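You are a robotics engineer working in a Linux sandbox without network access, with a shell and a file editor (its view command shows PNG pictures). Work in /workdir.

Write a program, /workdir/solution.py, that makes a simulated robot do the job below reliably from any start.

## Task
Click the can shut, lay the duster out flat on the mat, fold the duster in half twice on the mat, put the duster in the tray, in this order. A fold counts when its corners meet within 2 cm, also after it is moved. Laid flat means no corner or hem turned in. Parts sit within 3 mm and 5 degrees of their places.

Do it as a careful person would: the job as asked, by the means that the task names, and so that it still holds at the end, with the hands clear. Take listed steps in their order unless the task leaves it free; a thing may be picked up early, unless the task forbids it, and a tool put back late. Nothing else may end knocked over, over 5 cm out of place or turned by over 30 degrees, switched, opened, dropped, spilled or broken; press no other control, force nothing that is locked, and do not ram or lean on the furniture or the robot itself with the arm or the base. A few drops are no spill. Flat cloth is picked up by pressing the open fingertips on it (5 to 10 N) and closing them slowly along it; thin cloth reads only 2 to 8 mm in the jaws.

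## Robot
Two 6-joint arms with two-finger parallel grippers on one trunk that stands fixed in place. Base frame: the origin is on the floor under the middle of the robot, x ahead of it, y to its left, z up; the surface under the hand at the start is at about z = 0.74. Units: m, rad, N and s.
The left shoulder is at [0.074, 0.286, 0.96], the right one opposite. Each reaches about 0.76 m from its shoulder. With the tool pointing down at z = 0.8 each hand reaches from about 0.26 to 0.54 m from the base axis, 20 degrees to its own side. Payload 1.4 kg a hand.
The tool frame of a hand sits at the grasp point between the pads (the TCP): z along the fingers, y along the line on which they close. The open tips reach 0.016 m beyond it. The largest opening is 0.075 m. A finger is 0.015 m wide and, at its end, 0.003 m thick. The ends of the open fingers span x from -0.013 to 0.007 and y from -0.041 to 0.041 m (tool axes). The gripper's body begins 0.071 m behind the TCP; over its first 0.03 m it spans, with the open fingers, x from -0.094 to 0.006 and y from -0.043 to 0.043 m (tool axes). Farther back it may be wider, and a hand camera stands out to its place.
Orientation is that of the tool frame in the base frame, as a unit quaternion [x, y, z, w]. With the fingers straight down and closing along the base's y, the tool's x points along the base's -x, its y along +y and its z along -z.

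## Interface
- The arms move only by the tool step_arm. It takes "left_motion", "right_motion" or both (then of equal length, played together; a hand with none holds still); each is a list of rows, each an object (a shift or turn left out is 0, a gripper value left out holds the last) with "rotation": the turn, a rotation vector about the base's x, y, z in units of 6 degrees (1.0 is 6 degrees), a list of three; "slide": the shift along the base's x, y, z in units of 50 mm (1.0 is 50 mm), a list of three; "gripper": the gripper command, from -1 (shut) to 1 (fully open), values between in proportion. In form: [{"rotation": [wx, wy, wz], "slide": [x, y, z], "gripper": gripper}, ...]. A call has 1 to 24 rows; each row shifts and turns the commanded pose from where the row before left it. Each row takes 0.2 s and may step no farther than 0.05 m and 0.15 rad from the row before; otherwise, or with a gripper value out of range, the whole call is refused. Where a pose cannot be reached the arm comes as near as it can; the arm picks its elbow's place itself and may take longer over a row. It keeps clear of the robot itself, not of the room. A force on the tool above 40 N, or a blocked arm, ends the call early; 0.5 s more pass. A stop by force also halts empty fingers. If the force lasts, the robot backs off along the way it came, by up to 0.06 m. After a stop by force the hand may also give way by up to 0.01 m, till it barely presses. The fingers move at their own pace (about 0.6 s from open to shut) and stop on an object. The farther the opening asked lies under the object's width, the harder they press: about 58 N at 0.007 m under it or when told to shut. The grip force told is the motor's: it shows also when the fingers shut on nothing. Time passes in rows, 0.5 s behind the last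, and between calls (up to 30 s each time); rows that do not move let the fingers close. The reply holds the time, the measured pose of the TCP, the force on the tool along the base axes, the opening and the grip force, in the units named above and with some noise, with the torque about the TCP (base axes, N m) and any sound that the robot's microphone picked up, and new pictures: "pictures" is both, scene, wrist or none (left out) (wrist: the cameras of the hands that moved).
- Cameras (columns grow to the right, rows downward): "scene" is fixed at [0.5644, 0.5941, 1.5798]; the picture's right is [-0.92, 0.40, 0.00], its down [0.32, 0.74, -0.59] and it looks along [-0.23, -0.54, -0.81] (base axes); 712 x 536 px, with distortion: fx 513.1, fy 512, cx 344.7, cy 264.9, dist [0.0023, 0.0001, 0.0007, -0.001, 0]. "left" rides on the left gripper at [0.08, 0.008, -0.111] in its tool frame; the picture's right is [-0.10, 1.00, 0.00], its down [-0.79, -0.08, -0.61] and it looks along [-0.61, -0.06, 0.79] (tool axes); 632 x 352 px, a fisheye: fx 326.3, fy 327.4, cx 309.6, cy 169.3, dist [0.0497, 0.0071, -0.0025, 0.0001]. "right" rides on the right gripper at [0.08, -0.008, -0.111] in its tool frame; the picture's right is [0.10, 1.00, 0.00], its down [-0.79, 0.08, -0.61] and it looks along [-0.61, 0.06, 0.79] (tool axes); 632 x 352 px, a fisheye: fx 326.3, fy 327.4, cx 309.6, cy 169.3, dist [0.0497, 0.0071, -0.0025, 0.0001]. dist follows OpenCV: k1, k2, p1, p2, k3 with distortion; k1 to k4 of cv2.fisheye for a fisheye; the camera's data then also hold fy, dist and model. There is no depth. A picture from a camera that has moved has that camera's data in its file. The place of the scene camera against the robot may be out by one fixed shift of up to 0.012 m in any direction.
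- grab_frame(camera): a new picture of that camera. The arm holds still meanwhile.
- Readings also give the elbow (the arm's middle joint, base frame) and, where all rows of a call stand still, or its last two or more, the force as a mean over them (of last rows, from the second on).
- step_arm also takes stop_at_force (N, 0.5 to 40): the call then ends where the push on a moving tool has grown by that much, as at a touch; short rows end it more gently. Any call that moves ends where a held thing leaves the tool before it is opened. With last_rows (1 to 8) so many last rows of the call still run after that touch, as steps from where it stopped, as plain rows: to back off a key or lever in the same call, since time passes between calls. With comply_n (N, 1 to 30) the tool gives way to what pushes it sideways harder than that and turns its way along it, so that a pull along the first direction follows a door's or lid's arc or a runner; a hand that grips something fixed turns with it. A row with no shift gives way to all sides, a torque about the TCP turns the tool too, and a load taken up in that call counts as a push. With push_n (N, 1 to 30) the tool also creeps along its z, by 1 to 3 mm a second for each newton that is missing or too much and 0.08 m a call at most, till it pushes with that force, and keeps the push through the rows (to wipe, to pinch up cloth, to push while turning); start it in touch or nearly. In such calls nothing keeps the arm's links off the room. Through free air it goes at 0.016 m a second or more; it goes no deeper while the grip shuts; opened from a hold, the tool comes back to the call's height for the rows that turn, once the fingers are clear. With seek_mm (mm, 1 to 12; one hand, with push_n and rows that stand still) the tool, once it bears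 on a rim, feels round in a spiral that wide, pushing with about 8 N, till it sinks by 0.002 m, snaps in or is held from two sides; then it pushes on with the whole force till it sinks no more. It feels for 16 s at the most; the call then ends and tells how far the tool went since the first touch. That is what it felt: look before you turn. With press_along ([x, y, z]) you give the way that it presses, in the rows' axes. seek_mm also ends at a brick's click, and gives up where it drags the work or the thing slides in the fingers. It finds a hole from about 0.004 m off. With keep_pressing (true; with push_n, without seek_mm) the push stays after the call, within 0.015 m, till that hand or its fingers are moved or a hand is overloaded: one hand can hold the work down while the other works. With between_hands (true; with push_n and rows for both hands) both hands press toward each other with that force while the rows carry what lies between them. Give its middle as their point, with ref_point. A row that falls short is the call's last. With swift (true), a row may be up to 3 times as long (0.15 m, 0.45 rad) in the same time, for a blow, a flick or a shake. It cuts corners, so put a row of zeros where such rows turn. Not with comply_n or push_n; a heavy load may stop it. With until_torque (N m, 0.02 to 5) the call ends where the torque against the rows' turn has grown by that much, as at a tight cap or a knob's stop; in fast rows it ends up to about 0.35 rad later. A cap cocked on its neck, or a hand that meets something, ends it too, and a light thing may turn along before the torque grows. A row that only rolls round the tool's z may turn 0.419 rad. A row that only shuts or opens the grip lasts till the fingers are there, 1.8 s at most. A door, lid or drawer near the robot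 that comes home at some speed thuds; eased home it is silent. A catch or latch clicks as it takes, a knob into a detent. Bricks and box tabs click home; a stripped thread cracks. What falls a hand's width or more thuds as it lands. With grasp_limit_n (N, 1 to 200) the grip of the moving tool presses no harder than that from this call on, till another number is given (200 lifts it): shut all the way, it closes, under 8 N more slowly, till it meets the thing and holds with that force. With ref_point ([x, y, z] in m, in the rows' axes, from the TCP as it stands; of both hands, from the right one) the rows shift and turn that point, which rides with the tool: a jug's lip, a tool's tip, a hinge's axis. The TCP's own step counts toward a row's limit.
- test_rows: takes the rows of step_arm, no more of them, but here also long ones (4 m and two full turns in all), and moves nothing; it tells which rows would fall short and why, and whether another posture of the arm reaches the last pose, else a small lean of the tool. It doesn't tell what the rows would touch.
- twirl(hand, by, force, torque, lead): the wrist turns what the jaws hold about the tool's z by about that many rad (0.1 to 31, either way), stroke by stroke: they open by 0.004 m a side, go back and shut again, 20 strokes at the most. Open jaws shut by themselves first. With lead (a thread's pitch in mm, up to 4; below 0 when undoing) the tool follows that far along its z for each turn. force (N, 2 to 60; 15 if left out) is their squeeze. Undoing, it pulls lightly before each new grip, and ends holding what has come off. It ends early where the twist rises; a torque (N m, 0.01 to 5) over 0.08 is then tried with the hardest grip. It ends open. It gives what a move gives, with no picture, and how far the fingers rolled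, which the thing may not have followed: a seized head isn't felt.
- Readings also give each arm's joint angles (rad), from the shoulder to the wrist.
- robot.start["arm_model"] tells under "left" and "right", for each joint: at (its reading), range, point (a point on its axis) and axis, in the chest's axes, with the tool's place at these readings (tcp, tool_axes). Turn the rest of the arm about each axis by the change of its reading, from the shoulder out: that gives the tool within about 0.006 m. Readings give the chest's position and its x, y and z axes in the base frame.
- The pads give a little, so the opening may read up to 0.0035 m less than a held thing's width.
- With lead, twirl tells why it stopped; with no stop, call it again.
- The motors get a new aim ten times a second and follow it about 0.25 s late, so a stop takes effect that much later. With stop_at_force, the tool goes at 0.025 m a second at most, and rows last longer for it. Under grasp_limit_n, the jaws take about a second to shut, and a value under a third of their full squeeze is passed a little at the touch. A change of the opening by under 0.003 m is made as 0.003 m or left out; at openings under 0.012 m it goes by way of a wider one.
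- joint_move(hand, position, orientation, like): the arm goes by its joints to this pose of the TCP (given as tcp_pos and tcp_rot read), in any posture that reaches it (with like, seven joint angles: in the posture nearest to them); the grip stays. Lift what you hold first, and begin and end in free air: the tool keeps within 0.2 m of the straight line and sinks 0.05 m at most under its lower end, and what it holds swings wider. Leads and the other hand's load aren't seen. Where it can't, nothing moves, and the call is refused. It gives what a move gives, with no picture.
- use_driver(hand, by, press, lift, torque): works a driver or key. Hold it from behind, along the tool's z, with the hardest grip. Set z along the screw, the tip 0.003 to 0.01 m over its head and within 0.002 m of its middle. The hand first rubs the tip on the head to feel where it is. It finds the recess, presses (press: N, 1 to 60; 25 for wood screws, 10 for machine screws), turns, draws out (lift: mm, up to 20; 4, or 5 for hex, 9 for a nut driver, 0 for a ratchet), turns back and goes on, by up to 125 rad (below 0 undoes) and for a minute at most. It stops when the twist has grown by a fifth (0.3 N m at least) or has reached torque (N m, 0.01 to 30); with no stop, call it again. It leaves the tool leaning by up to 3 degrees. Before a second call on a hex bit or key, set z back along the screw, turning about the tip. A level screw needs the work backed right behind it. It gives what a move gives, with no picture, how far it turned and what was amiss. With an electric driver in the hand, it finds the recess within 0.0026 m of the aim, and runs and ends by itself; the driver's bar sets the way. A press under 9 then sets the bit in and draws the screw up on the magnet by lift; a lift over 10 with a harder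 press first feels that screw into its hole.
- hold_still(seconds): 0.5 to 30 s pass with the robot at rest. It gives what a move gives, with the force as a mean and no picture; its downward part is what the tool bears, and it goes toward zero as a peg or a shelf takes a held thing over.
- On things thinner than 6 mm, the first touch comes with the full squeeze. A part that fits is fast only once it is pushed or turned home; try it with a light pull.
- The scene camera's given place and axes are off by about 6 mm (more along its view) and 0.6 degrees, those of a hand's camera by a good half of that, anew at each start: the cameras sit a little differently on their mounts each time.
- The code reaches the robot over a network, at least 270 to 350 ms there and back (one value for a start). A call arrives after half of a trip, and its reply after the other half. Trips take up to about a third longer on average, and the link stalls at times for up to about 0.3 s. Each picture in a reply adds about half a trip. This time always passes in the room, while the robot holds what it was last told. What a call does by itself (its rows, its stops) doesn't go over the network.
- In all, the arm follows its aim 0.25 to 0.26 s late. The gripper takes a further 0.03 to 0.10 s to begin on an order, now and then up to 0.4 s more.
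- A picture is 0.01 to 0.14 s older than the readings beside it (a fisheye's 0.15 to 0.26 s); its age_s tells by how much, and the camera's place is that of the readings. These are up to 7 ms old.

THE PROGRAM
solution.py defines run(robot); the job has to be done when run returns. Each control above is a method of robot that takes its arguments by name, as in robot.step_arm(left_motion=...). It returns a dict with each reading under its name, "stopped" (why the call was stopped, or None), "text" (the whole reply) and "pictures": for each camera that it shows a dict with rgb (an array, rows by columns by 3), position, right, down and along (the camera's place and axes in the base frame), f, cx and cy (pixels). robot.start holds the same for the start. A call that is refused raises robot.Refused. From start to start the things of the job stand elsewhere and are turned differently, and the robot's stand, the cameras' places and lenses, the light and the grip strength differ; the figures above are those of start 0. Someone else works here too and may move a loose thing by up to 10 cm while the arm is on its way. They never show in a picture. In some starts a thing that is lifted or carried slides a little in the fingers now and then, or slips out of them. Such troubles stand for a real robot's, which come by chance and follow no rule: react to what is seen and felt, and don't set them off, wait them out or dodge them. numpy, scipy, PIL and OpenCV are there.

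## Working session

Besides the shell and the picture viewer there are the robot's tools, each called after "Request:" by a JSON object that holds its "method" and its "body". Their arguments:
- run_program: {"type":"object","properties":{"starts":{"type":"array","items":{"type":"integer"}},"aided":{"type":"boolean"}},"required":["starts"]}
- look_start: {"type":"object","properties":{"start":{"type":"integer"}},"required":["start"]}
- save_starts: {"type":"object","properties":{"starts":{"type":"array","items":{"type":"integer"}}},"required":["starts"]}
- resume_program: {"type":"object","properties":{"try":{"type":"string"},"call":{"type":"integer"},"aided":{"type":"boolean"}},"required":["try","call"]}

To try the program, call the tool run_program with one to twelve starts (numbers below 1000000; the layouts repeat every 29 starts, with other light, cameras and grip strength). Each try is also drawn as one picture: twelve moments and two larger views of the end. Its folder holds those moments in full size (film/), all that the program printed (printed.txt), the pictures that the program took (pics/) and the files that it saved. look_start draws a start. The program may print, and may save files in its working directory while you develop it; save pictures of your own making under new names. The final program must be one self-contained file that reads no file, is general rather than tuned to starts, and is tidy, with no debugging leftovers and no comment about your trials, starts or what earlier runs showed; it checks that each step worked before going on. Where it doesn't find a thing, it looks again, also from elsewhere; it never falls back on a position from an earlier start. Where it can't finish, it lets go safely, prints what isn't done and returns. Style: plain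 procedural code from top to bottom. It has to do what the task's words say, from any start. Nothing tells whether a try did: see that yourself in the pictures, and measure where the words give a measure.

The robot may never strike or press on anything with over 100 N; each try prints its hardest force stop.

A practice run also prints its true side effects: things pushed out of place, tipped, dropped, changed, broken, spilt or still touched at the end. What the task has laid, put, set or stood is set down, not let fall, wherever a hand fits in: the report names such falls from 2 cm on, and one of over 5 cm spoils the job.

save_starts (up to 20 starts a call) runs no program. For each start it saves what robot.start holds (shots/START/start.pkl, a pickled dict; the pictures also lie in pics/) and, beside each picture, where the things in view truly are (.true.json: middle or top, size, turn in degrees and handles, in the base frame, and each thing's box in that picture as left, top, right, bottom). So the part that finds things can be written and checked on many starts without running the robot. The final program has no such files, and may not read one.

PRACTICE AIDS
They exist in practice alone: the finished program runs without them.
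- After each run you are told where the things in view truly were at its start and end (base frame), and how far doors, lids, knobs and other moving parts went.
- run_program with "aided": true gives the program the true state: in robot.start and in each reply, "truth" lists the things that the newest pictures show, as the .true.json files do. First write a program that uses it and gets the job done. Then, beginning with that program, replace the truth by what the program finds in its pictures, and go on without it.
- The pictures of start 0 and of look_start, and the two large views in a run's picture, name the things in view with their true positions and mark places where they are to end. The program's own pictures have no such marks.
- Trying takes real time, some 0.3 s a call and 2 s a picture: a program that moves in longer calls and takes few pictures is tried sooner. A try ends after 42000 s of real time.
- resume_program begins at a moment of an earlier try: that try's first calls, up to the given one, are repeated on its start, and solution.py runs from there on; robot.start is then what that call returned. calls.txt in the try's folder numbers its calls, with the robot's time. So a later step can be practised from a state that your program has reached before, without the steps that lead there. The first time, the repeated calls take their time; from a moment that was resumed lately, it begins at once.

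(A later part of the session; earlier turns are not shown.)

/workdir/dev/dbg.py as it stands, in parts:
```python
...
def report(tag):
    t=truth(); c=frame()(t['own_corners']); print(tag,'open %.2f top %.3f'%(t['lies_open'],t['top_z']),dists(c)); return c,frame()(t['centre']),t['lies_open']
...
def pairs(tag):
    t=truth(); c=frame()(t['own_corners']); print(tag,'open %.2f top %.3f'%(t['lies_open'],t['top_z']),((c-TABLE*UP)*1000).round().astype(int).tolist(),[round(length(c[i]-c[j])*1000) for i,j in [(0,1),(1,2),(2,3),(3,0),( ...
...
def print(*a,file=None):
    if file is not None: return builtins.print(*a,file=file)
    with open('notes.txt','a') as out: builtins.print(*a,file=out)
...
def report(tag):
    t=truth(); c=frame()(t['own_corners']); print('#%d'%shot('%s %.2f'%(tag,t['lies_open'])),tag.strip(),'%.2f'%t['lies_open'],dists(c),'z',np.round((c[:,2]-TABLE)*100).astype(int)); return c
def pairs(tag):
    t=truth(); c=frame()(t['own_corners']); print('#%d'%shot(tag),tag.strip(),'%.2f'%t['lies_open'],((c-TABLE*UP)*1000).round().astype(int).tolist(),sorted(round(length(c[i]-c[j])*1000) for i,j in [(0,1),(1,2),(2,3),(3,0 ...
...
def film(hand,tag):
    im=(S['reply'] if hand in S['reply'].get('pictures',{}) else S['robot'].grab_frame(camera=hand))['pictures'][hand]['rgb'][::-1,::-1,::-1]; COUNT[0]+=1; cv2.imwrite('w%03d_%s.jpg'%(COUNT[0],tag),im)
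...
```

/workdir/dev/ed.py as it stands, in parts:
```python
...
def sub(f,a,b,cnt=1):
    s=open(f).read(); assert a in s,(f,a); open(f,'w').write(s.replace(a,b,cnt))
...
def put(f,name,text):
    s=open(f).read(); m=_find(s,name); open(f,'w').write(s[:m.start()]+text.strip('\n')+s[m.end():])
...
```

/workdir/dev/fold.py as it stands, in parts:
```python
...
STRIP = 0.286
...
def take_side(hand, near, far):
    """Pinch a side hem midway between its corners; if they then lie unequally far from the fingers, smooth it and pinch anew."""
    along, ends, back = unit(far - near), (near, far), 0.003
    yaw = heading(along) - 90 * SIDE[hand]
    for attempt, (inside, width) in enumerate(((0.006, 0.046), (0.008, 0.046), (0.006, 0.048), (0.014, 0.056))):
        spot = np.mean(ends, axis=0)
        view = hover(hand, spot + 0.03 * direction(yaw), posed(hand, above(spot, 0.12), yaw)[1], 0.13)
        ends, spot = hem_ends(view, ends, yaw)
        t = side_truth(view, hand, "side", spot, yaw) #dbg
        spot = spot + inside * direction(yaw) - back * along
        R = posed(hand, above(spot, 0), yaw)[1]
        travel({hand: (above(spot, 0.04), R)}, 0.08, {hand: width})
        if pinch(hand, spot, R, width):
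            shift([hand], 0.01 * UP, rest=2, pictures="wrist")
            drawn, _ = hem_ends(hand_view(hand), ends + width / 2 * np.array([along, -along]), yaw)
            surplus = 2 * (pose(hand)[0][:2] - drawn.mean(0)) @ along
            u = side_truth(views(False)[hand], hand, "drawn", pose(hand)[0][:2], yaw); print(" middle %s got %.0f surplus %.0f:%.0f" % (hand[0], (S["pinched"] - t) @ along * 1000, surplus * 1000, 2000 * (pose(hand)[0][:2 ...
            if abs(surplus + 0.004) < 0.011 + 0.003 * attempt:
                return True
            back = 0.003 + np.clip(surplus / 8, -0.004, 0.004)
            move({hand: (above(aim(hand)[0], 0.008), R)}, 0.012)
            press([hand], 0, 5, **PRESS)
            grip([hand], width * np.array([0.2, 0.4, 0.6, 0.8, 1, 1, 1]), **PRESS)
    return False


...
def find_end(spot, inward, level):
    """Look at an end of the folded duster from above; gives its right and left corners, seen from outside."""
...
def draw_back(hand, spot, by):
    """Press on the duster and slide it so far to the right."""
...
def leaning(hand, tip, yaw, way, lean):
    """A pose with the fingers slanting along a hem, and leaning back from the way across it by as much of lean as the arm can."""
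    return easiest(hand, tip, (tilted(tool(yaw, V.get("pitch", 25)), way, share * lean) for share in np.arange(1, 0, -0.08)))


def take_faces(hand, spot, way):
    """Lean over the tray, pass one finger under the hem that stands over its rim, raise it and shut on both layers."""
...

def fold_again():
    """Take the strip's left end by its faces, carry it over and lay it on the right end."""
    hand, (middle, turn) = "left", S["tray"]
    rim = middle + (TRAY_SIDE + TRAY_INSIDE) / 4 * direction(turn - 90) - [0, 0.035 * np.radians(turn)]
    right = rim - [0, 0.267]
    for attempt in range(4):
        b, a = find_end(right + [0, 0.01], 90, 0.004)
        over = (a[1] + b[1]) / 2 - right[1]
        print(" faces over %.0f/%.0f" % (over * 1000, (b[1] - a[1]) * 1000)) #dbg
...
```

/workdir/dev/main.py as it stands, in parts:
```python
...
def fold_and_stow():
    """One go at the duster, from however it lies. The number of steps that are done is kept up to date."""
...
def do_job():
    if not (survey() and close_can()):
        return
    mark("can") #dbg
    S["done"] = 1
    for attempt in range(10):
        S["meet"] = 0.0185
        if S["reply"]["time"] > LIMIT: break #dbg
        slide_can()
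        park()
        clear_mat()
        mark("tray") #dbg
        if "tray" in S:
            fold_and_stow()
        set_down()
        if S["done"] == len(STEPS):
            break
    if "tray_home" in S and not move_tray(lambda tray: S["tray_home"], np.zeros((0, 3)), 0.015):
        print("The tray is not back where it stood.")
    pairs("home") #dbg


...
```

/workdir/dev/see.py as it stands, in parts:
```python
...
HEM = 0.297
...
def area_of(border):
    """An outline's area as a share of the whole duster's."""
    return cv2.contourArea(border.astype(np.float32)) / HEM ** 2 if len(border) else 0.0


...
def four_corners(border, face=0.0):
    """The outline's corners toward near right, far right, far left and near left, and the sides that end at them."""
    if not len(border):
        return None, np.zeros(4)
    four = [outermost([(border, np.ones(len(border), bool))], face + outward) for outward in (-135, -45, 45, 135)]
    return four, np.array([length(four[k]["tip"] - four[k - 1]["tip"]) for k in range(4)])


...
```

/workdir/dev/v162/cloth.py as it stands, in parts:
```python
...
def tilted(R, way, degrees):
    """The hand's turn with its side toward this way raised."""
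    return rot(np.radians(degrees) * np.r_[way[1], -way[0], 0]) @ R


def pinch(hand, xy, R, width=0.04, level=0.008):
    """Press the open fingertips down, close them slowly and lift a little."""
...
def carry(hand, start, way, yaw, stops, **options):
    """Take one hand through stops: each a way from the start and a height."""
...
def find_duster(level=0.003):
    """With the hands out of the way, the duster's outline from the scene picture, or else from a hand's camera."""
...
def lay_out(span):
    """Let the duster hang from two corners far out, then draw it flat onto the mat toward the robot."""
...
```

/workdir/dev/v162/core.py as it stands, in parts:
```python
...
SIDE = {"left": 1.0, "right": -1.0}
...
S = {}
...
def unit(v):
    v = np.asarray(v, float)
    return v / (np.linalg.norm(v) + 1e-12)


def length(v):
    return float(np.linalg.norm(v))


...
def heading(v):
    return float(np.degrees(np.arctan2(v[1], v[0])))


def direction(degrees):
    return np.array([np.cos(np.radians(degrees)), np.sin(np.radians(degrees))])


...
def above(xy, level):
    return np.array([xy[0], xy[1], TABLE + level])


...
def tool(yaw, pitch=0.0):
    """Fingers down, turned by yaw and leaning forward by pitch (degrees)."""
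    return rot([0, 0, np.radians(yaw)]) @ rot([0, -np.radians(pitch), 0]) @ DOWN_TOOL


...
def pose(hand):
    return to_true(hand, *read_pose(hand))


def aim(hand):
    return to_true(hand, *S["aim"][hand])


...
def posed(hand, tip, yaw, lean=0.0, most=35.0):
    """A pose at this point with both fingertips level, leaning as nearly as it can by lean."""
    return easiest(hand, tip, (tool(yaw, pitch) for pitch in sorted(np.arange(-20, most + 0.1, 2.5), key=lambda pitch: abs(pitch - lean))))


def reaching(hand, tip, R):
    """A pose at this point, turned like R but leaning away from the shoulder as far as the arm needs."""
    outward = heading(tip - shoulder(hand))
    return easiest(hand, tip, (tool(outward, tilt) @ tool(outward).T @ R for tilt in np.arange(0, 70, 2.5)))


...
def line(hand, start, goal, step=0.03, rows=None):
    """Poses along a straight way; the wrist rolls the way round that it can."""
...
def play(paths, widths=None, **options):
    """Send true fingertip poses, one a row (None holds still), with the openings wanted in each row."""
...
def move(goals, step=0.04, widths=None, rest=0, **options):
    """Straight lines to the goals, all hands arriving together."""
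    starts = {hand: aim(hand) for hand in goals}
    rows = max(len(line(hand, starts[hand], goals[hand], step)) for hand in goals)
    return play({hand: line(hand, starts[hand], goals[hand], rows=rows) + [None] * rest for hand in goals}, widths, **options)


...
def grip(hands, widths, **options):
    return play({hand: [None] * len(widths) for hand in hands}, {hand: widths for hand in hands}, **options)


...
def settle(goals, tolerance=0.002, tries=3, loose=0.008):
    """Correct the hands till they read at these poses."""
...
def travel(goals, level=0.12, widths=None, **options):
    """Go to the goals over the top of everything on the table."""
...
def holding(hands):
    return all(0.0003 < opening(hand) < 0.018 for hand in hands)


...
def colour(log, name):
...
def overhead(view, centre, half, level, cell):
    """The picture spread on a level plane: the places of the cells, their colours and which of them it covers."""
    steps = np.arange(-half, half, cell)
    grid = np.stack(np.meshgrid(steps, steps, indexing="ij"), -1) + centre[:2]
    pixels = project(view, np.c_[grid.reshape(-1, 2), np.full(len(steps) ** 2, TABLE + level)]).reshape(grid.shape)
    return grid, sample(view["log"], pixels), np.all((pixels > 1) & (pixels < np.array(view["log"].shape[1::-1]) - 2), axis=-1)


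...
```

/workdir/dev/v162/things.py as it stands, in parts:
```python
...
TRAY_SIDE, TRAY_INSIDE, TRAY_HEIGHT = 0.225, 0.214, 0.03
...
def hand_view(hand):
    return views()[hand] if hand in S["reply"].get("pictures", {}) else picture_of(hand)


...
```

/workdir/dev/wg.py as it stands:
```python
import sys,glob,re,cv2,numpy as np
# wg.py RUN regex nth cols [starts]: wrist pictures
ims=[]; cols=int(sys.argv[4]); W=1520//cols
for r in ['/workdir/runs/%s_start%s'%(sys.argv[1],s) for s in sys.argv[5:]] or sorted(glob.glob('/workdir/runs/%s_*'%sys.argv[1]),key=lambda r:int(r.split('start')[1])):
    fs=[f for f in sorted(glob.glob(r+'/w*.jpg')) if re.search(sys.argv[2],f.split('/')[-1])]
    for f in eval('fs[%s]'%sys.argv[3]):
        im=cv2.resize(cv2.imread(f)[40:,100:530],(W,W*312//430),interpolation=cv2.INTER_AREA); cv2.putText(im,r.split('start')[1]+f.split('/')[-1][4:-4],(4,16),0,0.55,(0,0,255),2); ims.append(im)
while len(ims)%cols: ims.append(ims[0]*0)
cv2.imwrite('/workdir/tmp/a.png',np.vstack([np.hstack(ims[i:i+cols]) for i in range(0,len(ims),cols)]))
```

View /workdir/tmp/a.png

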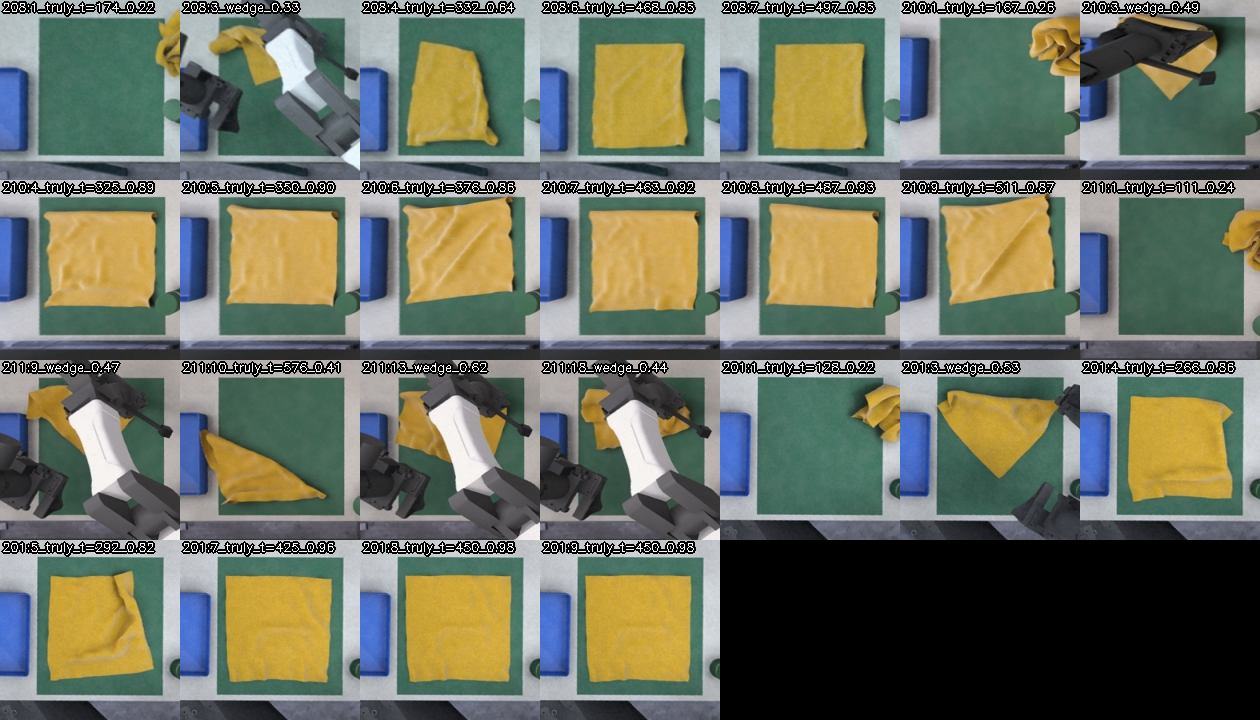

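```bash
cd /workdir/dev; cat > sp.py <<'EOF'
import sys,glob,re,numpy as np
rows=[]; allp=[]
for run in sys.argv[1:]:
  for r in sorted(glob.glob('/workdir/runs/%s_*'%run)):
    last={}; mat=None; n={'r':0,'l':0}
    for l in open(r+'/notes.txt'):
        m=re.match(r'#(\d+) (\w+) ([\d.]+) (\[\[.*\]\])',l)
        if l.startswith(' middle'): w=l.split(); last[w[1]]=[int(v) for v in w[5].split(':')]; allp.append((w[1],n[w[1]],int(w[3]),*last[w[1]])); n[w[1]]+=1
        if m and m.group(2)=='onmat': mat=np.array(eval(m.group(4)))
        if m and m.group(2)=='oncer' and len(last)==2:
            c=np.array(eval(m.group(4)))
            for h,i,j in (('r',1,0),('l',2,3)): rows.append((last[h][0],last[h][1],h,n[h],r[-3:],None if mat is None else (mat[i]-mat[j]).tolist(),(c[i]-c[j]).tolist()))
            break
print('; '.join('%d:%d %s%d %s %s %s'%(a,b,h,n,s,m and m[0],f[0]) for a,b,h,n,s,m,f in sorted(rows,key=lambda x:x[:2])))
for h in 'rl':
    for k in range(4): print(h,k,[(p[2],p[3]) for p in allp if p[0]==h and p[1]==k])
EOF
python3 sp.py 159 160 161 162 163; python3 wg.py 163 'drawn' : 4 200 207
```

```text
-15:-5 r2 180 26 25; -13:-11 r3 200 -8 20; -10:-8 l1 181 -3 1; -9:-5 r1 179 -2 -3; -9:-4 l1 188 -5 -1; -9:-1 r1 169 -3 -2; -8:-6 r1 178 -3 -3; -8:-3 r1 191 -11 -11; -7:-15 r1 167 0 3; -6:-4 l1 183 -5 -4; -6:0 l1 190 -9 1; -6:3 l1 164 -6 -3; -5:-17 l1 207 -4 4; -5:-5 r1 194 -17 -5; -5:-1 r1 186 -4 -5; -5:1 l1 168 -10 -6; -5:1 r1 181 -22 -15; -4:-11 l1 191 -5 -5; -4:-10 l1 187 2 8; -4:-9 l1 173 -5 -4; -4:-7 l1 165 -5 -5; -4:-4 r1 172 -3 -1; -4:-3 l1 170 0 -1; -4:-3 l1 193 0 0; -3:-7 l1 171 -8 -6; -3:-2 r1 168 -14 -4; -3:-1 r1 170 0 2; -3:2 r1 183 -6 3; -3:6 l1 177 -6 -55; -2:-9 l1 194 -8 7; -2:-4 l1 204 -2 -5; -2:-4 l1 209 -7 -4; -2:-3 r1 166 -8 -7; -2:-3 l1 203 -6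 -4; -1:-3 r1 176 -2 -18; -1:-3 r1 182 -16 -23; -1:-3 r1 187 -2 -7; -1:-3 l1 189 -4 -1; -1:2 r1 193 -5 -5; -1:2 r1 201 -2 -6; -1:6 r1 164 -3 -3; -1:7 l1 184 -6 -4; -1:10 r1 175 -21 -5; 0:-2 l1 205 -6 -4; 0:2 r1 165 -19 -12; 0:3 l1 167 -9 -6; 0:3 l1 175 -4 -5; 0:3 r1 205 -7 -2; 1:-4 r1 171 -14 -9; 1:-4 l1 201 -4 -7; 1:-4 r1 202 -4 -6; 1:-3 l1 176 -4 -1; 1:-2 l1 178 -5 -2; 1:3 l1 166 -6 -5; 1:4 r1 184 -31 -33; 1:4 r1 207 -3 -2; 2:-3 l1 206 -7 -5; 2:-2 l1 200 -10 -12; 2:3 l1 172 -21 -9; 2:4 l1 169 -8 -9; 3:-1 l1 179 -5 -51; 3:-1 l1 202 -6 -9; 3:1 l1 186 -7 2; 3:2 l1 182 -9 -7; 3:2 r1 209 -7 -4; 3:3 r1 203 -4 -5; 3:4 r1 189 -6 -4; 3:11 r2 177 -62 -35; 4:0 r1 204 -4 -4; 4:1 r1 188 -4 -5; 6:-4 l1 180 -8 -2; 6:2 r1 173 -11 -9; 6:4 r1 190 -4 -2; 6:6 r2 206 -4 -4
r 0 [(1, -1), (-2, 0), (0, -2), (-4, -7), (-1, -3), (5, -9), (-2, -3), (-3, 1), (-2, -4), (-1, 6), (7, -1), (-2, -1), (0, 10), (-2, -8), (-1, -9), (4, -16), (0, -5), (-2, -1), (-1, -3), (-1, 1), (-5, -5), (0, -1), (-3, 4), (-1, 3), (1, 6), (1, -8), (1, -1), (-2, -5), (-7, -20), (0, -1), (-2, 1), (-2, 3), (-3, 4), (-1, 0), (0, 7), (2, 1), (-2, 3)]
r 1 [(1, 3), (8, -15), (-1, -29), (-3, 6)]
r 2 [(4, -13)]
r 3 []
l 0 [(5, -6), (4, -4), (2, 1), (1, 0), (2, -5), (1, 2), (1, -4), (3, -3), (0, 2), (0, -4), (2, 0), (0, 1), (5, -3), (-1, 1), (-1, 3), (-1, 6), (1, -10), (2, 3), (0, -6), (3, -1), (-2, 3), (-6, -4), (4, -9), (1, -1), (0, -6), (4, -4), (-1, -4), (-1, -2), (-1, 2), (2, 1), (2, 3), (-5, -2), (-3, -2), (1, 0), (-2, 2), (-4, -5), (-1, -2)]
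l 1 []
l 2 []
l 3 []
```

View /workdir/tmp/a.png

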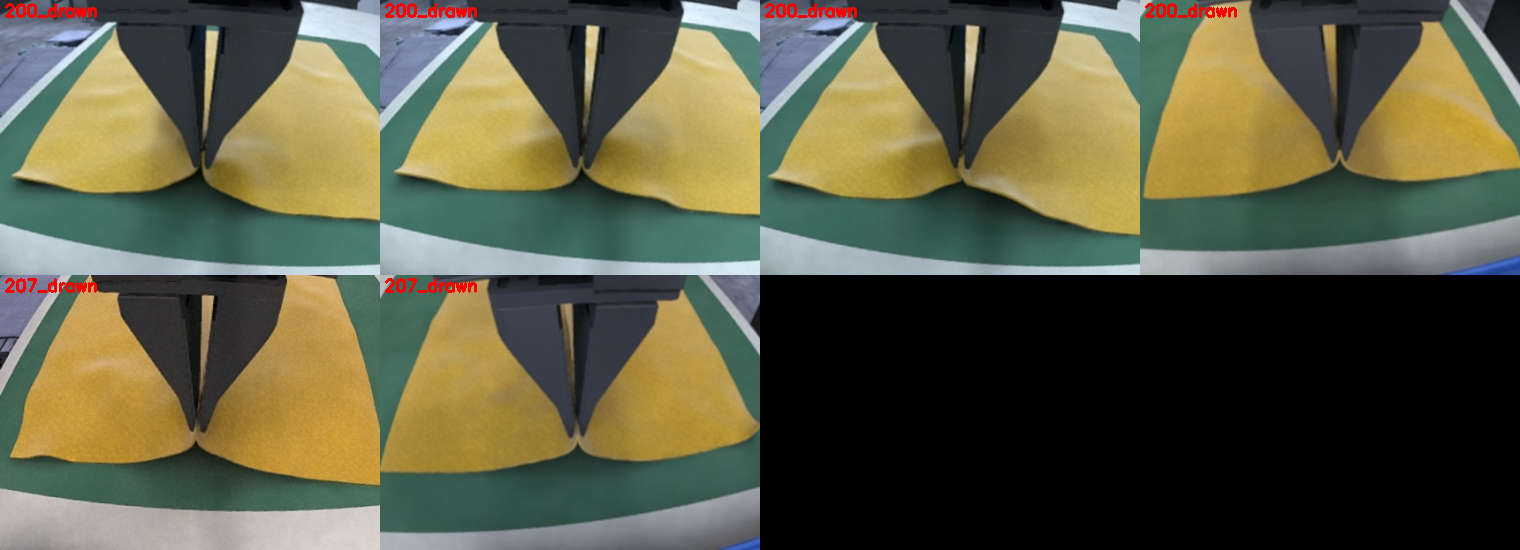

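```bash
cd /workdir/dev; cat > /tmp/e.py <<'EOF'
exec(open('ed.py').read())
sub('fold.py','''    for attempt, (inside, width) in enumerate(((0.006, 0.046), (0.008, 0.046), (0.006, 0.048), (0.014, 0.056))):''','''    for inside, width in ((0.006, 0.046), (0.008, 0.046), (0.012, 0.052)):''')
sub('fold.py','abs(surplus + 0.004) < 0.011 + 0.003 * attempt','abs(surplus) < 0.0115')
sub('fold.py','tool(yaw, V.get("pitch", 25))','tool(yaw, 25)')
put('fold.py','fold_again','''
def swing(hand, start, way, stops, **options):
    """Carry a hem that is held by its faces through stops: each a way from the start, a height and the hand's lean."""
    path = [aim(hand)]
    for ahead, level, lean in stops:
        path += line(hand, path[-1], leaning(hand, above(start + ahead * way, level), 2 * heading(way) + 180, way, lean), 0.018)
    play({hand: path + [None] * 2}, **options)


def slip_out(hand, way):
    """Open the fingers a little and draw them off the hem."""
    grip([hand], [0.014] * 3)
    p, R = aim(hand)
    move({hand: reaching(hand, p + np.r_[0.025 * way, 0.008], R)}, 0.008)
    move({hand: reaching(hand, p + np.r_[0.025 * way, 0.06], tilted(R, way, 30))})


def lift_end(hand, start, way):
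    """Lift the held end off the rim; if a layer stays lying there, lay it back."""
    rise = [(0.0, TRAY_HEIGHT + 0.005, 58), (0.01, 0.055, 40), (0.05, 0.075, 20), (0.09, 0.075, 5)]
    swing(hand, start, way, rise[1:], pictures="wrist")
    _, log, seen = overhead(hand_view(hand), start + 0.008 * way, 0.012, 0.02, 0.002)
    print(" faces behind %.2f/%.2f" % (colour(log, "yellow").mean(), seen.mean())); film(hand, "lift"); pairs("lifted") #dbg
    if holding([hand]) and (colour(log, "yellow") & seen).mean() < 0.15:
        return True
    swing(hand, start, way, rise[::-1])
    slip_out(hand, -way)
    return False


def fold_again():
    """Slide the strip back till its left end stands stiffly over the tray's rim, take that end by its faces and lay it on the right one."""
    hand, (middle, turn), short = "left", S["tray"], 0.267
    rim = middle + (TRAY_SIDE + TRAY_INSIDE) / 4 * direction(turn - 90)
    for _ in range(5):
        b, a = find_end(rim - [0, 0.257], 90, 0.004)
        over = (a[1] + b[1]) / 2 - rim[1] + short
        print(" faces over %.0f/%.0f" % (over * 1000, (b[1] - a[1]) * 1000)) #dbg
        if over > 0.003:
            draw_back(hand, a + [0.07, 0.045], over + 0.002)
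            c = pairs("drawn"); print(" faces L", np.round((c[2:] - above(rim, 0))[:, 1:] * 1000).astype(int).tolist()) #dbg
            continue
        way = unit(a - find_end(rim + [0, 0.012], -90, 0.027)[0])
        if take_faces(hand, rim + [a[0] - STRIP * way[0] + 0.035 - rim[0], 0.0055], direction(-90)):
            start = pose(hand)[0][:2]
            if lift_end(hand, start, way):
                break
        short += 0.004 - over
    else:
        return False
    far = 2 * (a - start) @ way - STRIP + 0.002
    swing(hand, start, way, [(0.11, 0.075, 0), (far - 0.06, 0.055, -30), (far - 0.015, 0.025, -38)])
    settle({hand: (above(start + far * way, 0.014), aim(hand)[1])}, 0.002, 2)
    film(hand, "coming"); pairs("coming") #dbg
    carried = holding([hand])
    slip_out(hand, way)
    film(hand, "free"); pairs("free") #dbg
    return carried


def peel(spot, by):
    """Pinch the top of the folded duster and carry it so far to the left or right."""
    R, far = posed("left", above(spot, 0), 0)[1], abs(by)
    travel({"left": (above(spot, 0.06), R)}, 0.1, {"left": 0.046})
    if any(pinch("left", spot + [0, deeper], R, 0.046, 0.016) for deeper in (0, 0.008)):
        carry("left", spot, np.array([0, by / far]), 0, [(0.02, 0.055), (0.1, 0.1), (far - 0.1, 0.08), (far - 0.02, 0.025), (far, 0.012)])


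def unfold():
    """Undo folds that did not come right the way they were made, as long as the duster's outline shows them."""
    for _ in range(5):
        border, _ = find_duster()
        four, sides = four_corners(border)
        print(" side U%.2f" % area_of(border), sides); report(" truly t=%.0f" % S["reply"]["time"]) #dbg
        if not (0.2 < area_of(border) < 0.56 and np.ptp(border[:, 0]) < 0.24):
            return
        over = border[:, 1].min() - S["mat"][1] + HEM / 2
        if length(border.mean(0) - S["tray"][0]) < 0.08:
            peel(four[1]["point"] + [-0.045, 0.03], -over)
        elif over > 0.04:
            draw_back("left", four[0]["point"] + [0.07, 0.045], over)
        elif area_of(border) < 0.33:
            peel(four[1]["point"] + [-0.045, 0.03], 0.235)
        else:
            break
    else:
        return
    hem = unit(four[3]["point"] - four[0]["point"])
    for hand, corner in (("right", four[0]), ("left", four[3])):
        spot = border[np.argmin(np.linalg.norm(border - corner["point"] + 0.035 * SIDE[hand] * hem, axis=1))]
        R = posed(hand, above(spot, 0), heading(hem) - 90 - 20 * SIDE[hand])[1]
        travel({hand: (above(spot + [0.02, 0], 0.05), R)}, 0.1, {hand: 0.044})
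        if sides[0] < 0.2 or not any(pinch(hand, spot + [inside, 0], R, 0.044, 0.01) for inside in (0.02, 0.028, 0.036)):
            return
    lay_out(min(sides[0], STRIP) - 0.075)
''')
sub('main.py','''        if "tray" in S:
            fold_and_stow()''','''        if "tray" in S:
            if "doubled" in S:
                unfold()
            fold_and_stow()
            if V.pop("force", 0) and S["done"] == 4: S["done"] = 2; print("The FORCED") #dbg''')
EOF
python3 /tmp/e.py; grep -n "swing" core.py | head; cat > e51.py <<'EOF'
V={}; LIMIT=1000
def setup(): V.update(force=1)
EOF
./m.sh e51.py
```

```text
527:def parked(hand, swing=0.0):
529:    Z = rot([0, 0, np.radians(swing * SIDE[hand])])
533:def in_sight(hand, swing):
536:    sights = np.vstack([hand_points(*parked(hand, swing), OPEN), arm_chain(hand, *parked(hand, swing))[0][2:]]) - eye
546:    """A new scene picture; a parked arm that would hide the work swings aside for it."""
549:        swing = min(range(0, 106, 15), key=lambda swing: in_sight(hand, swing) + swing / 8)
550:        if swing and length(aim(hand)[0] - parked(hand)[0]) < 0.05:
551:            arcs[hand] = [parked(hand, angle) for angle in range(0, swing + 1, 5)]
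dups ['play', 'fold_once', 'report', 'pairs']
shadow swing in parked
shadow swing in in_sight
shadow swing in look
shadow swing in lambda
shadow cloth in layer_gap
undefined run {'refusal'}
```

```bash
cd /workdir/dev; sed -i 's/\bswing(/carry_hem(/' fold.py; sed -i 's/LIMIT=1000/LIMIT=1050/' e51.py; ./m.sh e51.py
```

```text
dups ['play', 'fold_once', 'report', 'pairs']
shadow cloth in layer_gap
undefined run {'refusal'}
```

Request:
{"method": "run_program", "body": {"starts": [212,213,214,215,216,217,218,219,220,221,222,223], "aided": true}}

```text
start 212: the program ran to its end; ended at 1166 s after 526 calls; force stops 0; side effects: none; picture: runs/168_start212/film.png
truly, at the start (base frame, m): wax can middle [0.284, -0.077, 0.759], turned -150.0 degrees; wax can lid middle [0.306, -0.19, 0.746], turned 112.0 degrees; duster middle [0.526, -0.128, 0.76], its own corners [[0.459, -0.054, 0.741], [0.436, -0.139, 0.758], [0.61, -0.125, 0.741], [0.548, -0.051, 0.741]], 24% lying open; mat top [0.41, 0.155, 0.74], turned -90.0 degrees; tray top [0.449, 0.411, 0.744], turned -73.0 degrees; crayon middle [0.322, -0.311, 0.748], turned -20.0 degrees; tray middle [0.449, 0.411, 0.755], turned -73.0 degrees; blue shorts middle [0.425, -0.575, 0.766], its own corners (two of the hem, then the upper outer ends) [[0.453, -0.498, 0.741], [0.461, -0.675, 0.741], [0.421, -0.564, 0.761], [0.45, -0.554, 0.768]], the middle of its top edge [0.466, -0.503, 0.765], 21% lying open
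truly, at the end (base frame, m): wax can middle [0.288, -0.073, 0.759], turned -150.0 degrees; wax can lid middle [0.288, -0.073, 0.777], turned 133.0 degrees; duster middle [0.403, 0.158, 0.743], its own corners [[0.551, 0.016, 0.745], [0.532, 0.308, 0.742], [0.254, 0.299, 0.75], [0.265, 0.014, 0.741]], 93% lying open; mat top [0.41, 0.155, 0.74], turned -90.0 degrees; tray top [0.459, 0.416, 0.744], turned -73.0 degrees; crayon middle [0.322, -0.311, 0.748], turned -20.0 degrees; tray middle [0.459, 0.416, 0.755], turned -73.0 degrees; blue shorts middle [0.425, -0.575, 0.766], its own corners (two of the hem, then the upper outer ends) [[0.453, -0.498, 0.741], [0.461, -0.675, 0.741], [0.421, -0.564, 0.761], [0.45, -0.554, 0.768]], the middle of its top edge [0.466, -0.503, 0.765], 21% lying open

start 213: the program ran to its end; ended at 1192 s after 538 calls; force stops 0; side effects: none; picture: runs/168_start213/film.png
truly, at the start (base frame, m): wax can middle [0.336, -0.135, 0.759], turned 102.0 degrees; wax can lid middle [0.3, -0.307, 0.746], turned -125.0 degrees; duster middle [0.487, -0.166, 0.758], its own corners [[0.424, -0.162, 0.741], [0.414, -0.243, 0.75], [0.514, -0.113, 0.742], [0.447, -0.08, 0.741]], 25% lying open; mat top [0.41, 0.055, 0.74], turned -90.0 degrees; tray top [0.367, 0.279, 0.744], turned -93.0 degrees; crayon middle [0.321, -0.411, 0.748], turned -20.0 degrees; tray middle [0.367, 0.279, 0.755], turned -93.0 degrees
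truly, at the end (base frame, m): wax can middle [0.336, -0.165, 0.759], turned 104.0 degrees; wax can lid middle [0.336, -0.165, 0.777], turned -95.0 degrees; duster middle [0.521, 0.052, 0.745], its own corners [[0.577, 0.192, 0.756], [0.606, -0.076, 0.747], [0.39, -0.096, 0.745], [0.383, 0.163, 0.748]], 77% lying open; mat top [0.41, 0.055, 0.74], turned -90.0 degrees; tray top [0.371, 0.278, 0.744], turned -94.0 degrees; crayon middle [0.321, -0.411, 0.748], turned -20.0 degrees; tray middle [0.371, 0.278, 0.755], turned -94.0 degrees; blue shorts middle [0.425, -0.675, 0.766], its own corners (two of the hem, then the upper outer ends) [[0.453, -0.598, 0.741], [0.461, -0.775, 0.741], [0.42, -0.664, 0.761], [0.45, -0.655, 0.768]], the middle of its top edge [0.465, -0.604, 0.765], 21% lying open

start 214: the program ran to its end; ended at 1184 s after 545 calls; force stops 0; side effects: none; picture: runs/168_start214/film.png
truly, at the start (base frame, m): wax can middle [0.387, -0.15, 0.759], turned 86.0 degrees; wax can lid middle [0.495, -0.271, 0.746], turned -38.0 degrees; duster middle [0.513, -0.088, 0.757], its own corners [[0.421, -0.098, 0.741], [0.456, -0.155, 0.756], [0.541, -0.003, 0.741], [0.478, -0.008, 0.741]], 22% lying open; mat top [0.46, 0.105, 0.74], turned -90.0 degrees; tray top [0.502, 0.306, 0.744], turned -107.0 degrees; crayon middle [0.371, -0.361, 0.748], turned -20.0 degrees; blue shorts middle [0.475, -0.625, 0.766], its own corners (two of the hem, then the upper outer ends) [[0.503, -0.548, 0.741], [0.511, -0.725, 0.741], [0.47, -0.614, 0.761], [0.5, -0.605, 0.768]], the middle of its top edge [0.515, -0.554, 0.765], 21% lying open; tray middle [0.502, 0.306, 0.755], turned -107.0 degrees
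truly, at the end (base frame, m): wax can middle [0.387, -0.149, 0.759], turned 86.0 degrees; wax can lid middle [0.387, -0.149, 0.777], turned -4.0 degrees; duster middle [0.436, 0.147, 0.75], its own corners [[0.328, 0.043, 0.746], [0.417, 0.245, 0.746], [0.433, 0.269, 0.745], [0.306, 0.081, 0.741]], 41% lying open; mat top [0.46, 0.105, 0.74], turned -90.0 degrees; tray top [0.5, 0.315, 0.744], turned -106.0 degrees; crayon middle [0.371, -0.361, 0.748], turned -20.0 degrees; tray middle [0.5, 0.315, 0.755], turned -106.0 degrees; blue shorts middle [0.475, -0.625, 0.766], its own corners (two of the hem, then the upper outer ends) [[0.503, -0.548, 0.741], [0.511, -0.725, 0.741], [0.47, -0.614, 0.761], [0.5, -0.605, 0.768]], the middle of its top edge [0.515, -0.554, 0.765], 21% lying open

start 215: the program ran to its end; ended at 1149 s after 523 calls; force stops 0; side effects: none; picture: runs/168_start215/film.png
truly, at the start (base frame, m): wax can middle [0.394, -0.357, 0.759], turned -124.0 degrees; wax can lid middle [0.324, -0.249, 0.746], turned -170.0 degrees; duster middle [0.512, -0.221, 0.758], its own corners [[0.452, -0.207, 0.741], [0.44, -0.294, 0.755], [0.557, -0.185, 0.743], [0.491, -0.111, 0.744]], 25% lying open; mat top [0.46, 0.005, 0.74], turned -90.0 degrees; tray top [0.453, 0.266, 0.744], turned -116.0 degrees; crayon middle [0.371, -0.461, 0.748], turned -20.0 degrees; tray middle [0.453, 0.266, 0.755], turned -116.0 degrees
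truly, at the end (base frame, m): wax can middle [0.394, -0.357, 0.759], turned -125.0 degrees; wax can lid middle [0.394, -0.357, 0.777], turned 169.0 degrees; duster middle [0.506, -0.004, 0.743], its own corners [[0.645, 0.134, 0.766], [0.635, -0.145, 0.761], [0.352, -0.144, 0.746], [0.396, 0.134, 0.759]], 92% lying open; mat top [0.46, 0.005, 0.74], turned -90.0 degrees; tray top [0.45, 0.273, 0.744], turned -116.0 degrees; crayon middle [0.371, -0.461, 0.748], turned -20.0 degrees; tray middle [0.45, 0.273, 0.755], turned -116.0 degrees

start 216: the program ran to its end; ended at 1197 s after 570 calls; force stops 0; side effects: none; picture: runs/168_start216/film.png
truly, at the start (base frame, m): wax can middle [0.354, -0.147, 0.759], turned -106.0 degrees; wax can lid middle [0.325, -0.293, 0.746], turned -52.0 degrees; duster middle [0.471, -0.238, 0.759], its own corners [[0.422, -0.215, 0.741], [0.381, -0.291, 0.749], [0.518, -0.221, 0.741], [0.518, -0.136, 0.743]], 24% lying open; mat top [0.41, 0.055, 0.74], turned -90.0 degrees; tray top [0.463, 0.309, 0.744], turned -73.0 degrees; crayon middle [0.322, -0.411, 0.748], turned -20.0 degrees; tray middle [0.463, 0.309, 0.755], turned -73.0 degrees
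truly, at the end (base frame, m): wax can middle [0.358, -0.167, 0.759], turned -106.0 degrees; wax can lid middle [0.358, -0.167, 0.777], turned -33.0 degrees; duster middle [0.394, 0.062, 0.744], its own corners [[0.526, 0.204, 0.743], [0.272, 0.208, 0.741], [0.249, -0.083, 0.745], [0.537, -0.073, 0.741]], 89% lying open; mat top [0.41, 0.055, 0.74], turned -90.0 degrees; tray top [0.467, 0.306, 0.744], turned -74.0 degrees; crayon middle [0.322, -0.411, 0.748], turned -20.0 degrees; tray middle [0.467, 0.306, 0.755], turned -74.0 degrees; blue shorts middle [0.425, -0.675, 0.766], its own corners (two of the hem, then the upper outer ends) [[0.453, -0.598, 0.741], [0.461, -0.775, 0.741], [0.421, -0.664, 0.761], [0.45, -0.654, 0.768]], the middle of its top edge [0.466, -0.603, 0.765], 21% lying open

start 217: the program ran to its end; ended at 1091 s after 514 calls; force stops 0; side effects: none; picture: runs/168_start217/film.png
truly, at the start (base frame, m): wax can middle [0.288, -0.114, 0.759], turned -30.0 degrees; wax can lid middle [0.381, -0.11, 0.746], turned -24.0 degrees; duster middle [0.557, -0.148, 0.761], its own corners [[0.466, -0.124, 0.741], [0.483, -0.217, 0.752], [0.633, -0.094, 0.741], [0.585, -0.048, 0.758]], 22% lying open; mat top [0.46, 0.105, 0.74], turned -90.0 degrees; tray top [0.396, 0.301, 0.744], turned -91.0 degrees; tray middle [0.396, 0.301, 0.755], turned -91.0 degrees; crayon middle [0.371, -0.361, 0.748], turned -20.0 degrees
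truly, at the end (base frame, m): wax can middle [0.288, -0.113, 0.759], turned -30.0 degrees; wax can lid middle [0.288, -0.113, 0.777], turned -42.0 degrees; duster middle [0.355, 0.076, 0.748], its own corners [[0.257, 0.216, 0.741], [0.284, -0.041, 0.742], [0.282, -0.039, 0.741], [0.397, 0.156, 0.741]], 43% lying open; mat top [0.46, 0.105, 0.74], turned -90.0 degrees; tray top [0.39, 0.306, 0.744], turned -89.0 degrees; crayon middle [0.371, -0.361, 0.748], turned -20.0 degrees; tray middle [0.39, 0.306, 0.755], turned -89.0 degrees; blue shorts middle [0.475, -0.625, 0.766], its own corners (two of the hem, then the upper outer ends) [[0.503, -0.548, 0.741], [0.511, -0.725, 0.741], [0.47, -0.614, 0.761], [0.5, -0.605, 0.768]], the middle of its top edge [0.515, -0.554, 0.765], 21% lying open

start 218: the program ran to its end; ended at 1328 s after 632 calls; force stops 0; side effects: none; picture: runs/168_start218/film.png
truly, at the start (base frame, m): wax can middle [0.212, -0.103, 0.759], turned 34.0 degrees; wax can lid middle [0.344, -0.216, 0.746], turned -109.0 degrees; duster middle [0.517, -0.18, 0.759], its own corners [[0.463, -0.181, 0.741], [0.438, -0.257, 0.751], [0.563, -0.149, 0.741], [0.533, -0.083, 0.746]], 25% lying open; mat top [0.41, 0.105, 0.74], turned -90.0 degrees; tray top [0.363, 0.381, 0.744], turned -71.0 degrees; crayon middle [0.321, -0.361, 0.748], turned -20.0 degrees; tray middle [0.363, 0.381, 0.755], turned -71.0 degrees
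truly, at the end (base frame, m): wax can middle [0.215, -0.116, 0.759], turned 34.0 degrees; wax can lid middle [0.215, -0.116, 0.777], turned -77.0 degrees; duster middle [0.365, 0.39, 0.749], its own corners [[0.341, 0.296, 0.758], [0.352, 0.294, 0.745], [0.353, 0.291, 0.752], [0.341, 0.296, 0.756]], 27% lying open; mat top [0.41, 0.105, 0.74], turned -90.0 degrees; tray top [0.366, 0.388, 0.744], turned -70.0 degrees; crayon middle [0.321, -0.361, 0.748], turned -20.0 degrees; tray middle [0.366, 0.388, 0.755], turned -70.0 degrees; blue shorts middle [0.425, -0.625, 0.766], its own corners (two of the hem, then the upper outer ends) [[0.453, -0.548, 0.741], [0.461, -0.725, 0.741], [0.42, -0.614, 0.761], [0.45, -0.605, 0.768]], the middle of its top edge [0.465, -0.554, 0.765], 21% lying open

start 219: the program ran to its end; ended at 1162 s after 549 calls; force stops 0; side effects: none; picture: runs/168_start219/film.png
truly, at the start (base frame, m): wax can middle [0.38, -0.133, 0.759], turned 4.0 degrees; wax can lid middle [0.343, -0.285, 0.746], turned 61.0 degrees; duster middle [0.525, -0.232, 0.756], its own corners [[0.46, -0.195, 0.741], [0.428, -0.286, 0.751], [0.578, -0.216, 0.741], [0.534, -0.131, 0.741]], 29% lying open; mat top [0.46, 0.055, 0.74], turned -90.0 degrees; tray top [0.555, 0.282, 0.744], turned -115.0 degrees; crayon middle [0.371, -0.411, 0.748], turned -20.0 degrees; tray middle [0.555, 0.282, 0.755], turned -115.0 degrees
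truly, at the end (base frame, m): wax can middle [0.383, -0.169, 0.759], turned 5.0 degrees; wax can lid middle [0.383, -0.169, 0.777], turned 72.0 degrees; duster middle [0.569, 0.047, 0.757], its own corners [[0.552, 0.045, 0.759], [0.602, 0.006, 0.759], [0.544, -0.012, 0.741], [0.511, 0.006, 0.749]], 22% lying open; mat top [0.46, 0.055, 0.74], turned -90.0 degrees; tray top [0.554, 0.28, 0.744], turned -116.0 degrees; crayon middle [0.371, -0.411, 0.748], turned -20.0 degrees; tray middle [0.554, 0.28, 0.755], turned -116.0 degrees; blue shorts middle [0.475, -0.675, 0.766], its own corners (two of the hem, then the upper outer ends) [[0.503, -0.598, 0.741], [0.511, -0.775, 0.741], [0.47, -0.664, 0.761], [0.5, -0.655, 0.768]], the middle of its top edge [0.515, -0.604, 0.765], 21% lying open

start 220: the program ran to its end; ended at 1094 s after 502 calls; force stops 0; side effects: none; picture: runs/168_start220/film.png
truly, at the start (base frame, m): wax can middle [0.312, -0.273, 0.759], turned 80.0 degrees; wax can lid middle [0.384, -0.114, 0.746], turned -31.0 degrees; duster middle [0.521, -0.217, 0.758], its own corners [[0.472, -0.187, 0.741], [0.432, -0.268, 0.751], [0.586, -0.185, 0.741], [0.559, -0.109, 0.742]], 24% lying open; mat top [0.46, 0.105, 0.74], turned -90.0 degrees; tray top [0.554, 0.325, 0.744], turned -73.0 degrees; crayon middle [0.371, -0.361, 0.748], turned -20.0 degrees; tray middle [0.554, 0.325, 0.755], turned -73.0 degrees
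truly, at the end (base frame, m): wax can middle [0.312, -0.273, 0.759], turned 80.0 degrees; wax can lid middle [0.312, -0.273, 0.777], turned -58.0 degrees; duster middle [0.359, 0.127, 0.748], its own corners [[0.27, -0.028, 0.742], [0.454, 0.104, 0.743], [0.29, 0.259, 0.741], [0.275, 0.251, 0.741]], 50% lying open; mat top [0.46, 0.105, 0.74], turned -90.0 degrees; tray top [0.553, 0.32, 0.744], turned -73.0 degrees; crayon middle [0.371, -0.361, 0.748], turned -20.0 degrees; blue shorts middle [0.475, -0.625, 0.766], its own corners (two of the hem, then the upper outer ends) [[0.503, -0.548, 0.741], [0.511, -0.725, 0.741], [0.47, -0.614, 0.761], [0.5, -0.605, 0.768]], the middle of its top edge [0.515, -0.554, 0.765], 21% lying open; tray middle [0.553, 0.32, 0.755], turned -73.0 degrees

start 221: the program ran to its end; ended at 1144 s after 536 calls; force stops 0; side effects: none; picture: runs/168_start221/film.png
truly, at the start (base frame, m): wax can middle [0.321, -0.09, 0.759], turned -125.0 degrees; wax can lid middle [0.351, -0.262, 0.746], turned 149.0 degrees; duster middle [0.534, -0.19, 0.759], its own corners [[0.48, -0.156, 0.741], [0.449, -0.239, 0.766], [0.582, -0.161, 0.752], [0.584, -0.096, 0.757]], 22% lying open; mat top [0.46, 0.105, 0.74], turned -90.0 degrees; tray top [0.508, 0.289, 0.744], turned -100.0 degrees; crayon middle [0.371, -0.361, 0.748], turned -20.0 degrees; tray middle [0.508, 0.289, 0.755], turned -100.0 degrees
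truly, at the end (base frame, m): wax can middle [0.322, -0.116, 0.759], turned -125.0 degrees; wax can lid middle [0.322, -0.116, 0.777], turned -176.0 degrees; duster middle [0.402, 0.12, 0.751], its own corners [[0.35, 0.24, 0.744], [0.556, 0.158, 0.753], [0.353, 0.224, 0.744], [0.291, -0.025, 0.764]], 38% lying open; mat top [0.46, 0.105, 0.74], turned -90.0 degrees; tray top [0.508, 0.287, 0.744], turned -100.0 degrees; crayon middle [0.371, -0.361, 0.748], turned -20.0 degrees; tray middle [0.508, 0.287, 0.755], turned -100.0 degrees; blue shorts middle [0.475, -0.625, 0.766], its own corners (two of the hem, then the upper outer ends) [[0.503, -0.548, 0.741], [0.511, -0.725, 0.741], [0.47, -0.614, 0.761], [0.5, -0.605, 0.768]], the middle of its top edge [0.515, -0.554, 0.765], 21% lying open

start 222: the program ran to its end; ended at 1331 s after 612 calls; force stops 0; side effects: none; picture: runs/168_start222/film.png
truly, at the start (base frame, m): wax can middle [0.321, -0.241, 0.759], turned -106.0 degrees; wax can lid middle [0.329, -0.331, 0.746], turned -148.0 degrees; duster middle [0.474, -0.296, 0.761], its own corners [[0.412, -0.23, 0.741], [0.376, -0.315, 0.75], [0.533, -0.272, 0.742], [0.533, -0.213, 0.755]], 24% lying open; mat top [0.41, 0.005, 0.74], turned -90.0 degrees; tray top [0.494, 0.267, 0.744], turned -84.0 degrees; crayon middle [0.321, -0.461, 0.748], turned -20.0 degrees; tray middle [0.494, 0.267, 0.755], turned -84.0 degrees
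truly, at the end (base frame, m): wax can middle [0.32, -0.241, 0.759], turned -107.0 degrees; wax can lid middle [0.32, -0.241, 0.777], turned -144.0 degrees; duster middle [0.403, 0.08, 0.751], its own corners [[0.394, 0.169, 0.746], [0.318, -0.048, 0.742], [0.322, -0.054, 0.744], [0.413, 0.157, 0.766]], 42% lying open; mat top [0.41, 0.005, 0.74], turned -90.0 degrees; tray top [0.489, 0.264, 0.744], turned -84.0 degrees; crayon middle [0.321, -0.461, 0.748], turned -20.0 degrees; tray middle [0.489, 0.264, 0.755], turned -84.0 degrees; blue shorts middle [0.425, -0.725, 0.766], its own corners (two of the hem, then the upper outer ends) [[0.453, -0.648, 0.741], [0.461, -0.825, 0.741], [0.42, -0.714, 0.761], [0.45, -0.705, 0.768]], the middle of its top edge [0.465, -0.654, 0.765], 21% lying open

start 223: the program ran to its end; ended at 1287 s after 626 calls; force stops 0; side effects: none; picture: runs/168_start223/film.png
truly, at the start (base frame, m): wax can middle [0.355, -0.06, 0.759], turned 106.0 degrees; wax can lid middle [0.39, -0.178, 0.746], turned -72.0 degrees; duster middle [0.555, -0.017, 0.762], its own corners [[0.512, 0.039, 0.741], [0.462, -0.021, 0.759], [0.62, -0.007, 0.741], [0.636, 0.04, 0.749]], 24% lying open; mat top [0.46, 0.205, 0.74], turned -90.0 degrees; tray top [0.506, 0.413, 0.744], turned -95.0 degrees; blue shorts middle [0.475, -0.525, 0.766], its own corners (two of the hem, then the upper outer ends) [[0.503, -0.448, 0.741], [0.511, -0.625, 0.741], [0.47, -0.514, 0.761], [0.5, -0.505, 0.768]], the middle of its top edge [0.515, -0.454, 0.765], 21% lying open; crayon middle [0.371, -0.261, 0.748], turned -20.0 degrees; tray middle [0.506, 0.413, 0.755], turned -95.0 degrees
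truly, at the end (base frame, m): wax can middle [0.355, -0.06, 0.759], turned 107.0 degrees; wax can lid middle [0.355, -0.06, 0.777], turned -52.0 degrees; duster middle [0.523, 0.409, 0.75], its own corners [[0.471, 0.324, 0.75], [0.489, 0.347, 0.75], [0.472, 0.322, 0.745], [0.469, 0.32, 0.747]], 26% lying open; mat top [0.46, 0.205, 0.74], turned -90.0 degrees; tray top [0.513, 0.414, 0.744], turned -96.0 degrees; crayon middle [0.371, -0.261, 0.748], turned -20.0 degrees; blue shorts middle [0.475, -0.525, 0.766], its own corners (two of the hem, then the upper outer ends) [[0.503, -0.448, 0.741], [0.511, -0.625, 0.741], [0.47, -0.514, 0.761], [0.5, -0.505, 0.768]], the middle of its top edge [0.515, -0.454, 0.765], 21% lying open; tray middle [0.513, 0.414, 0.755], turned -96.0 degrees
```

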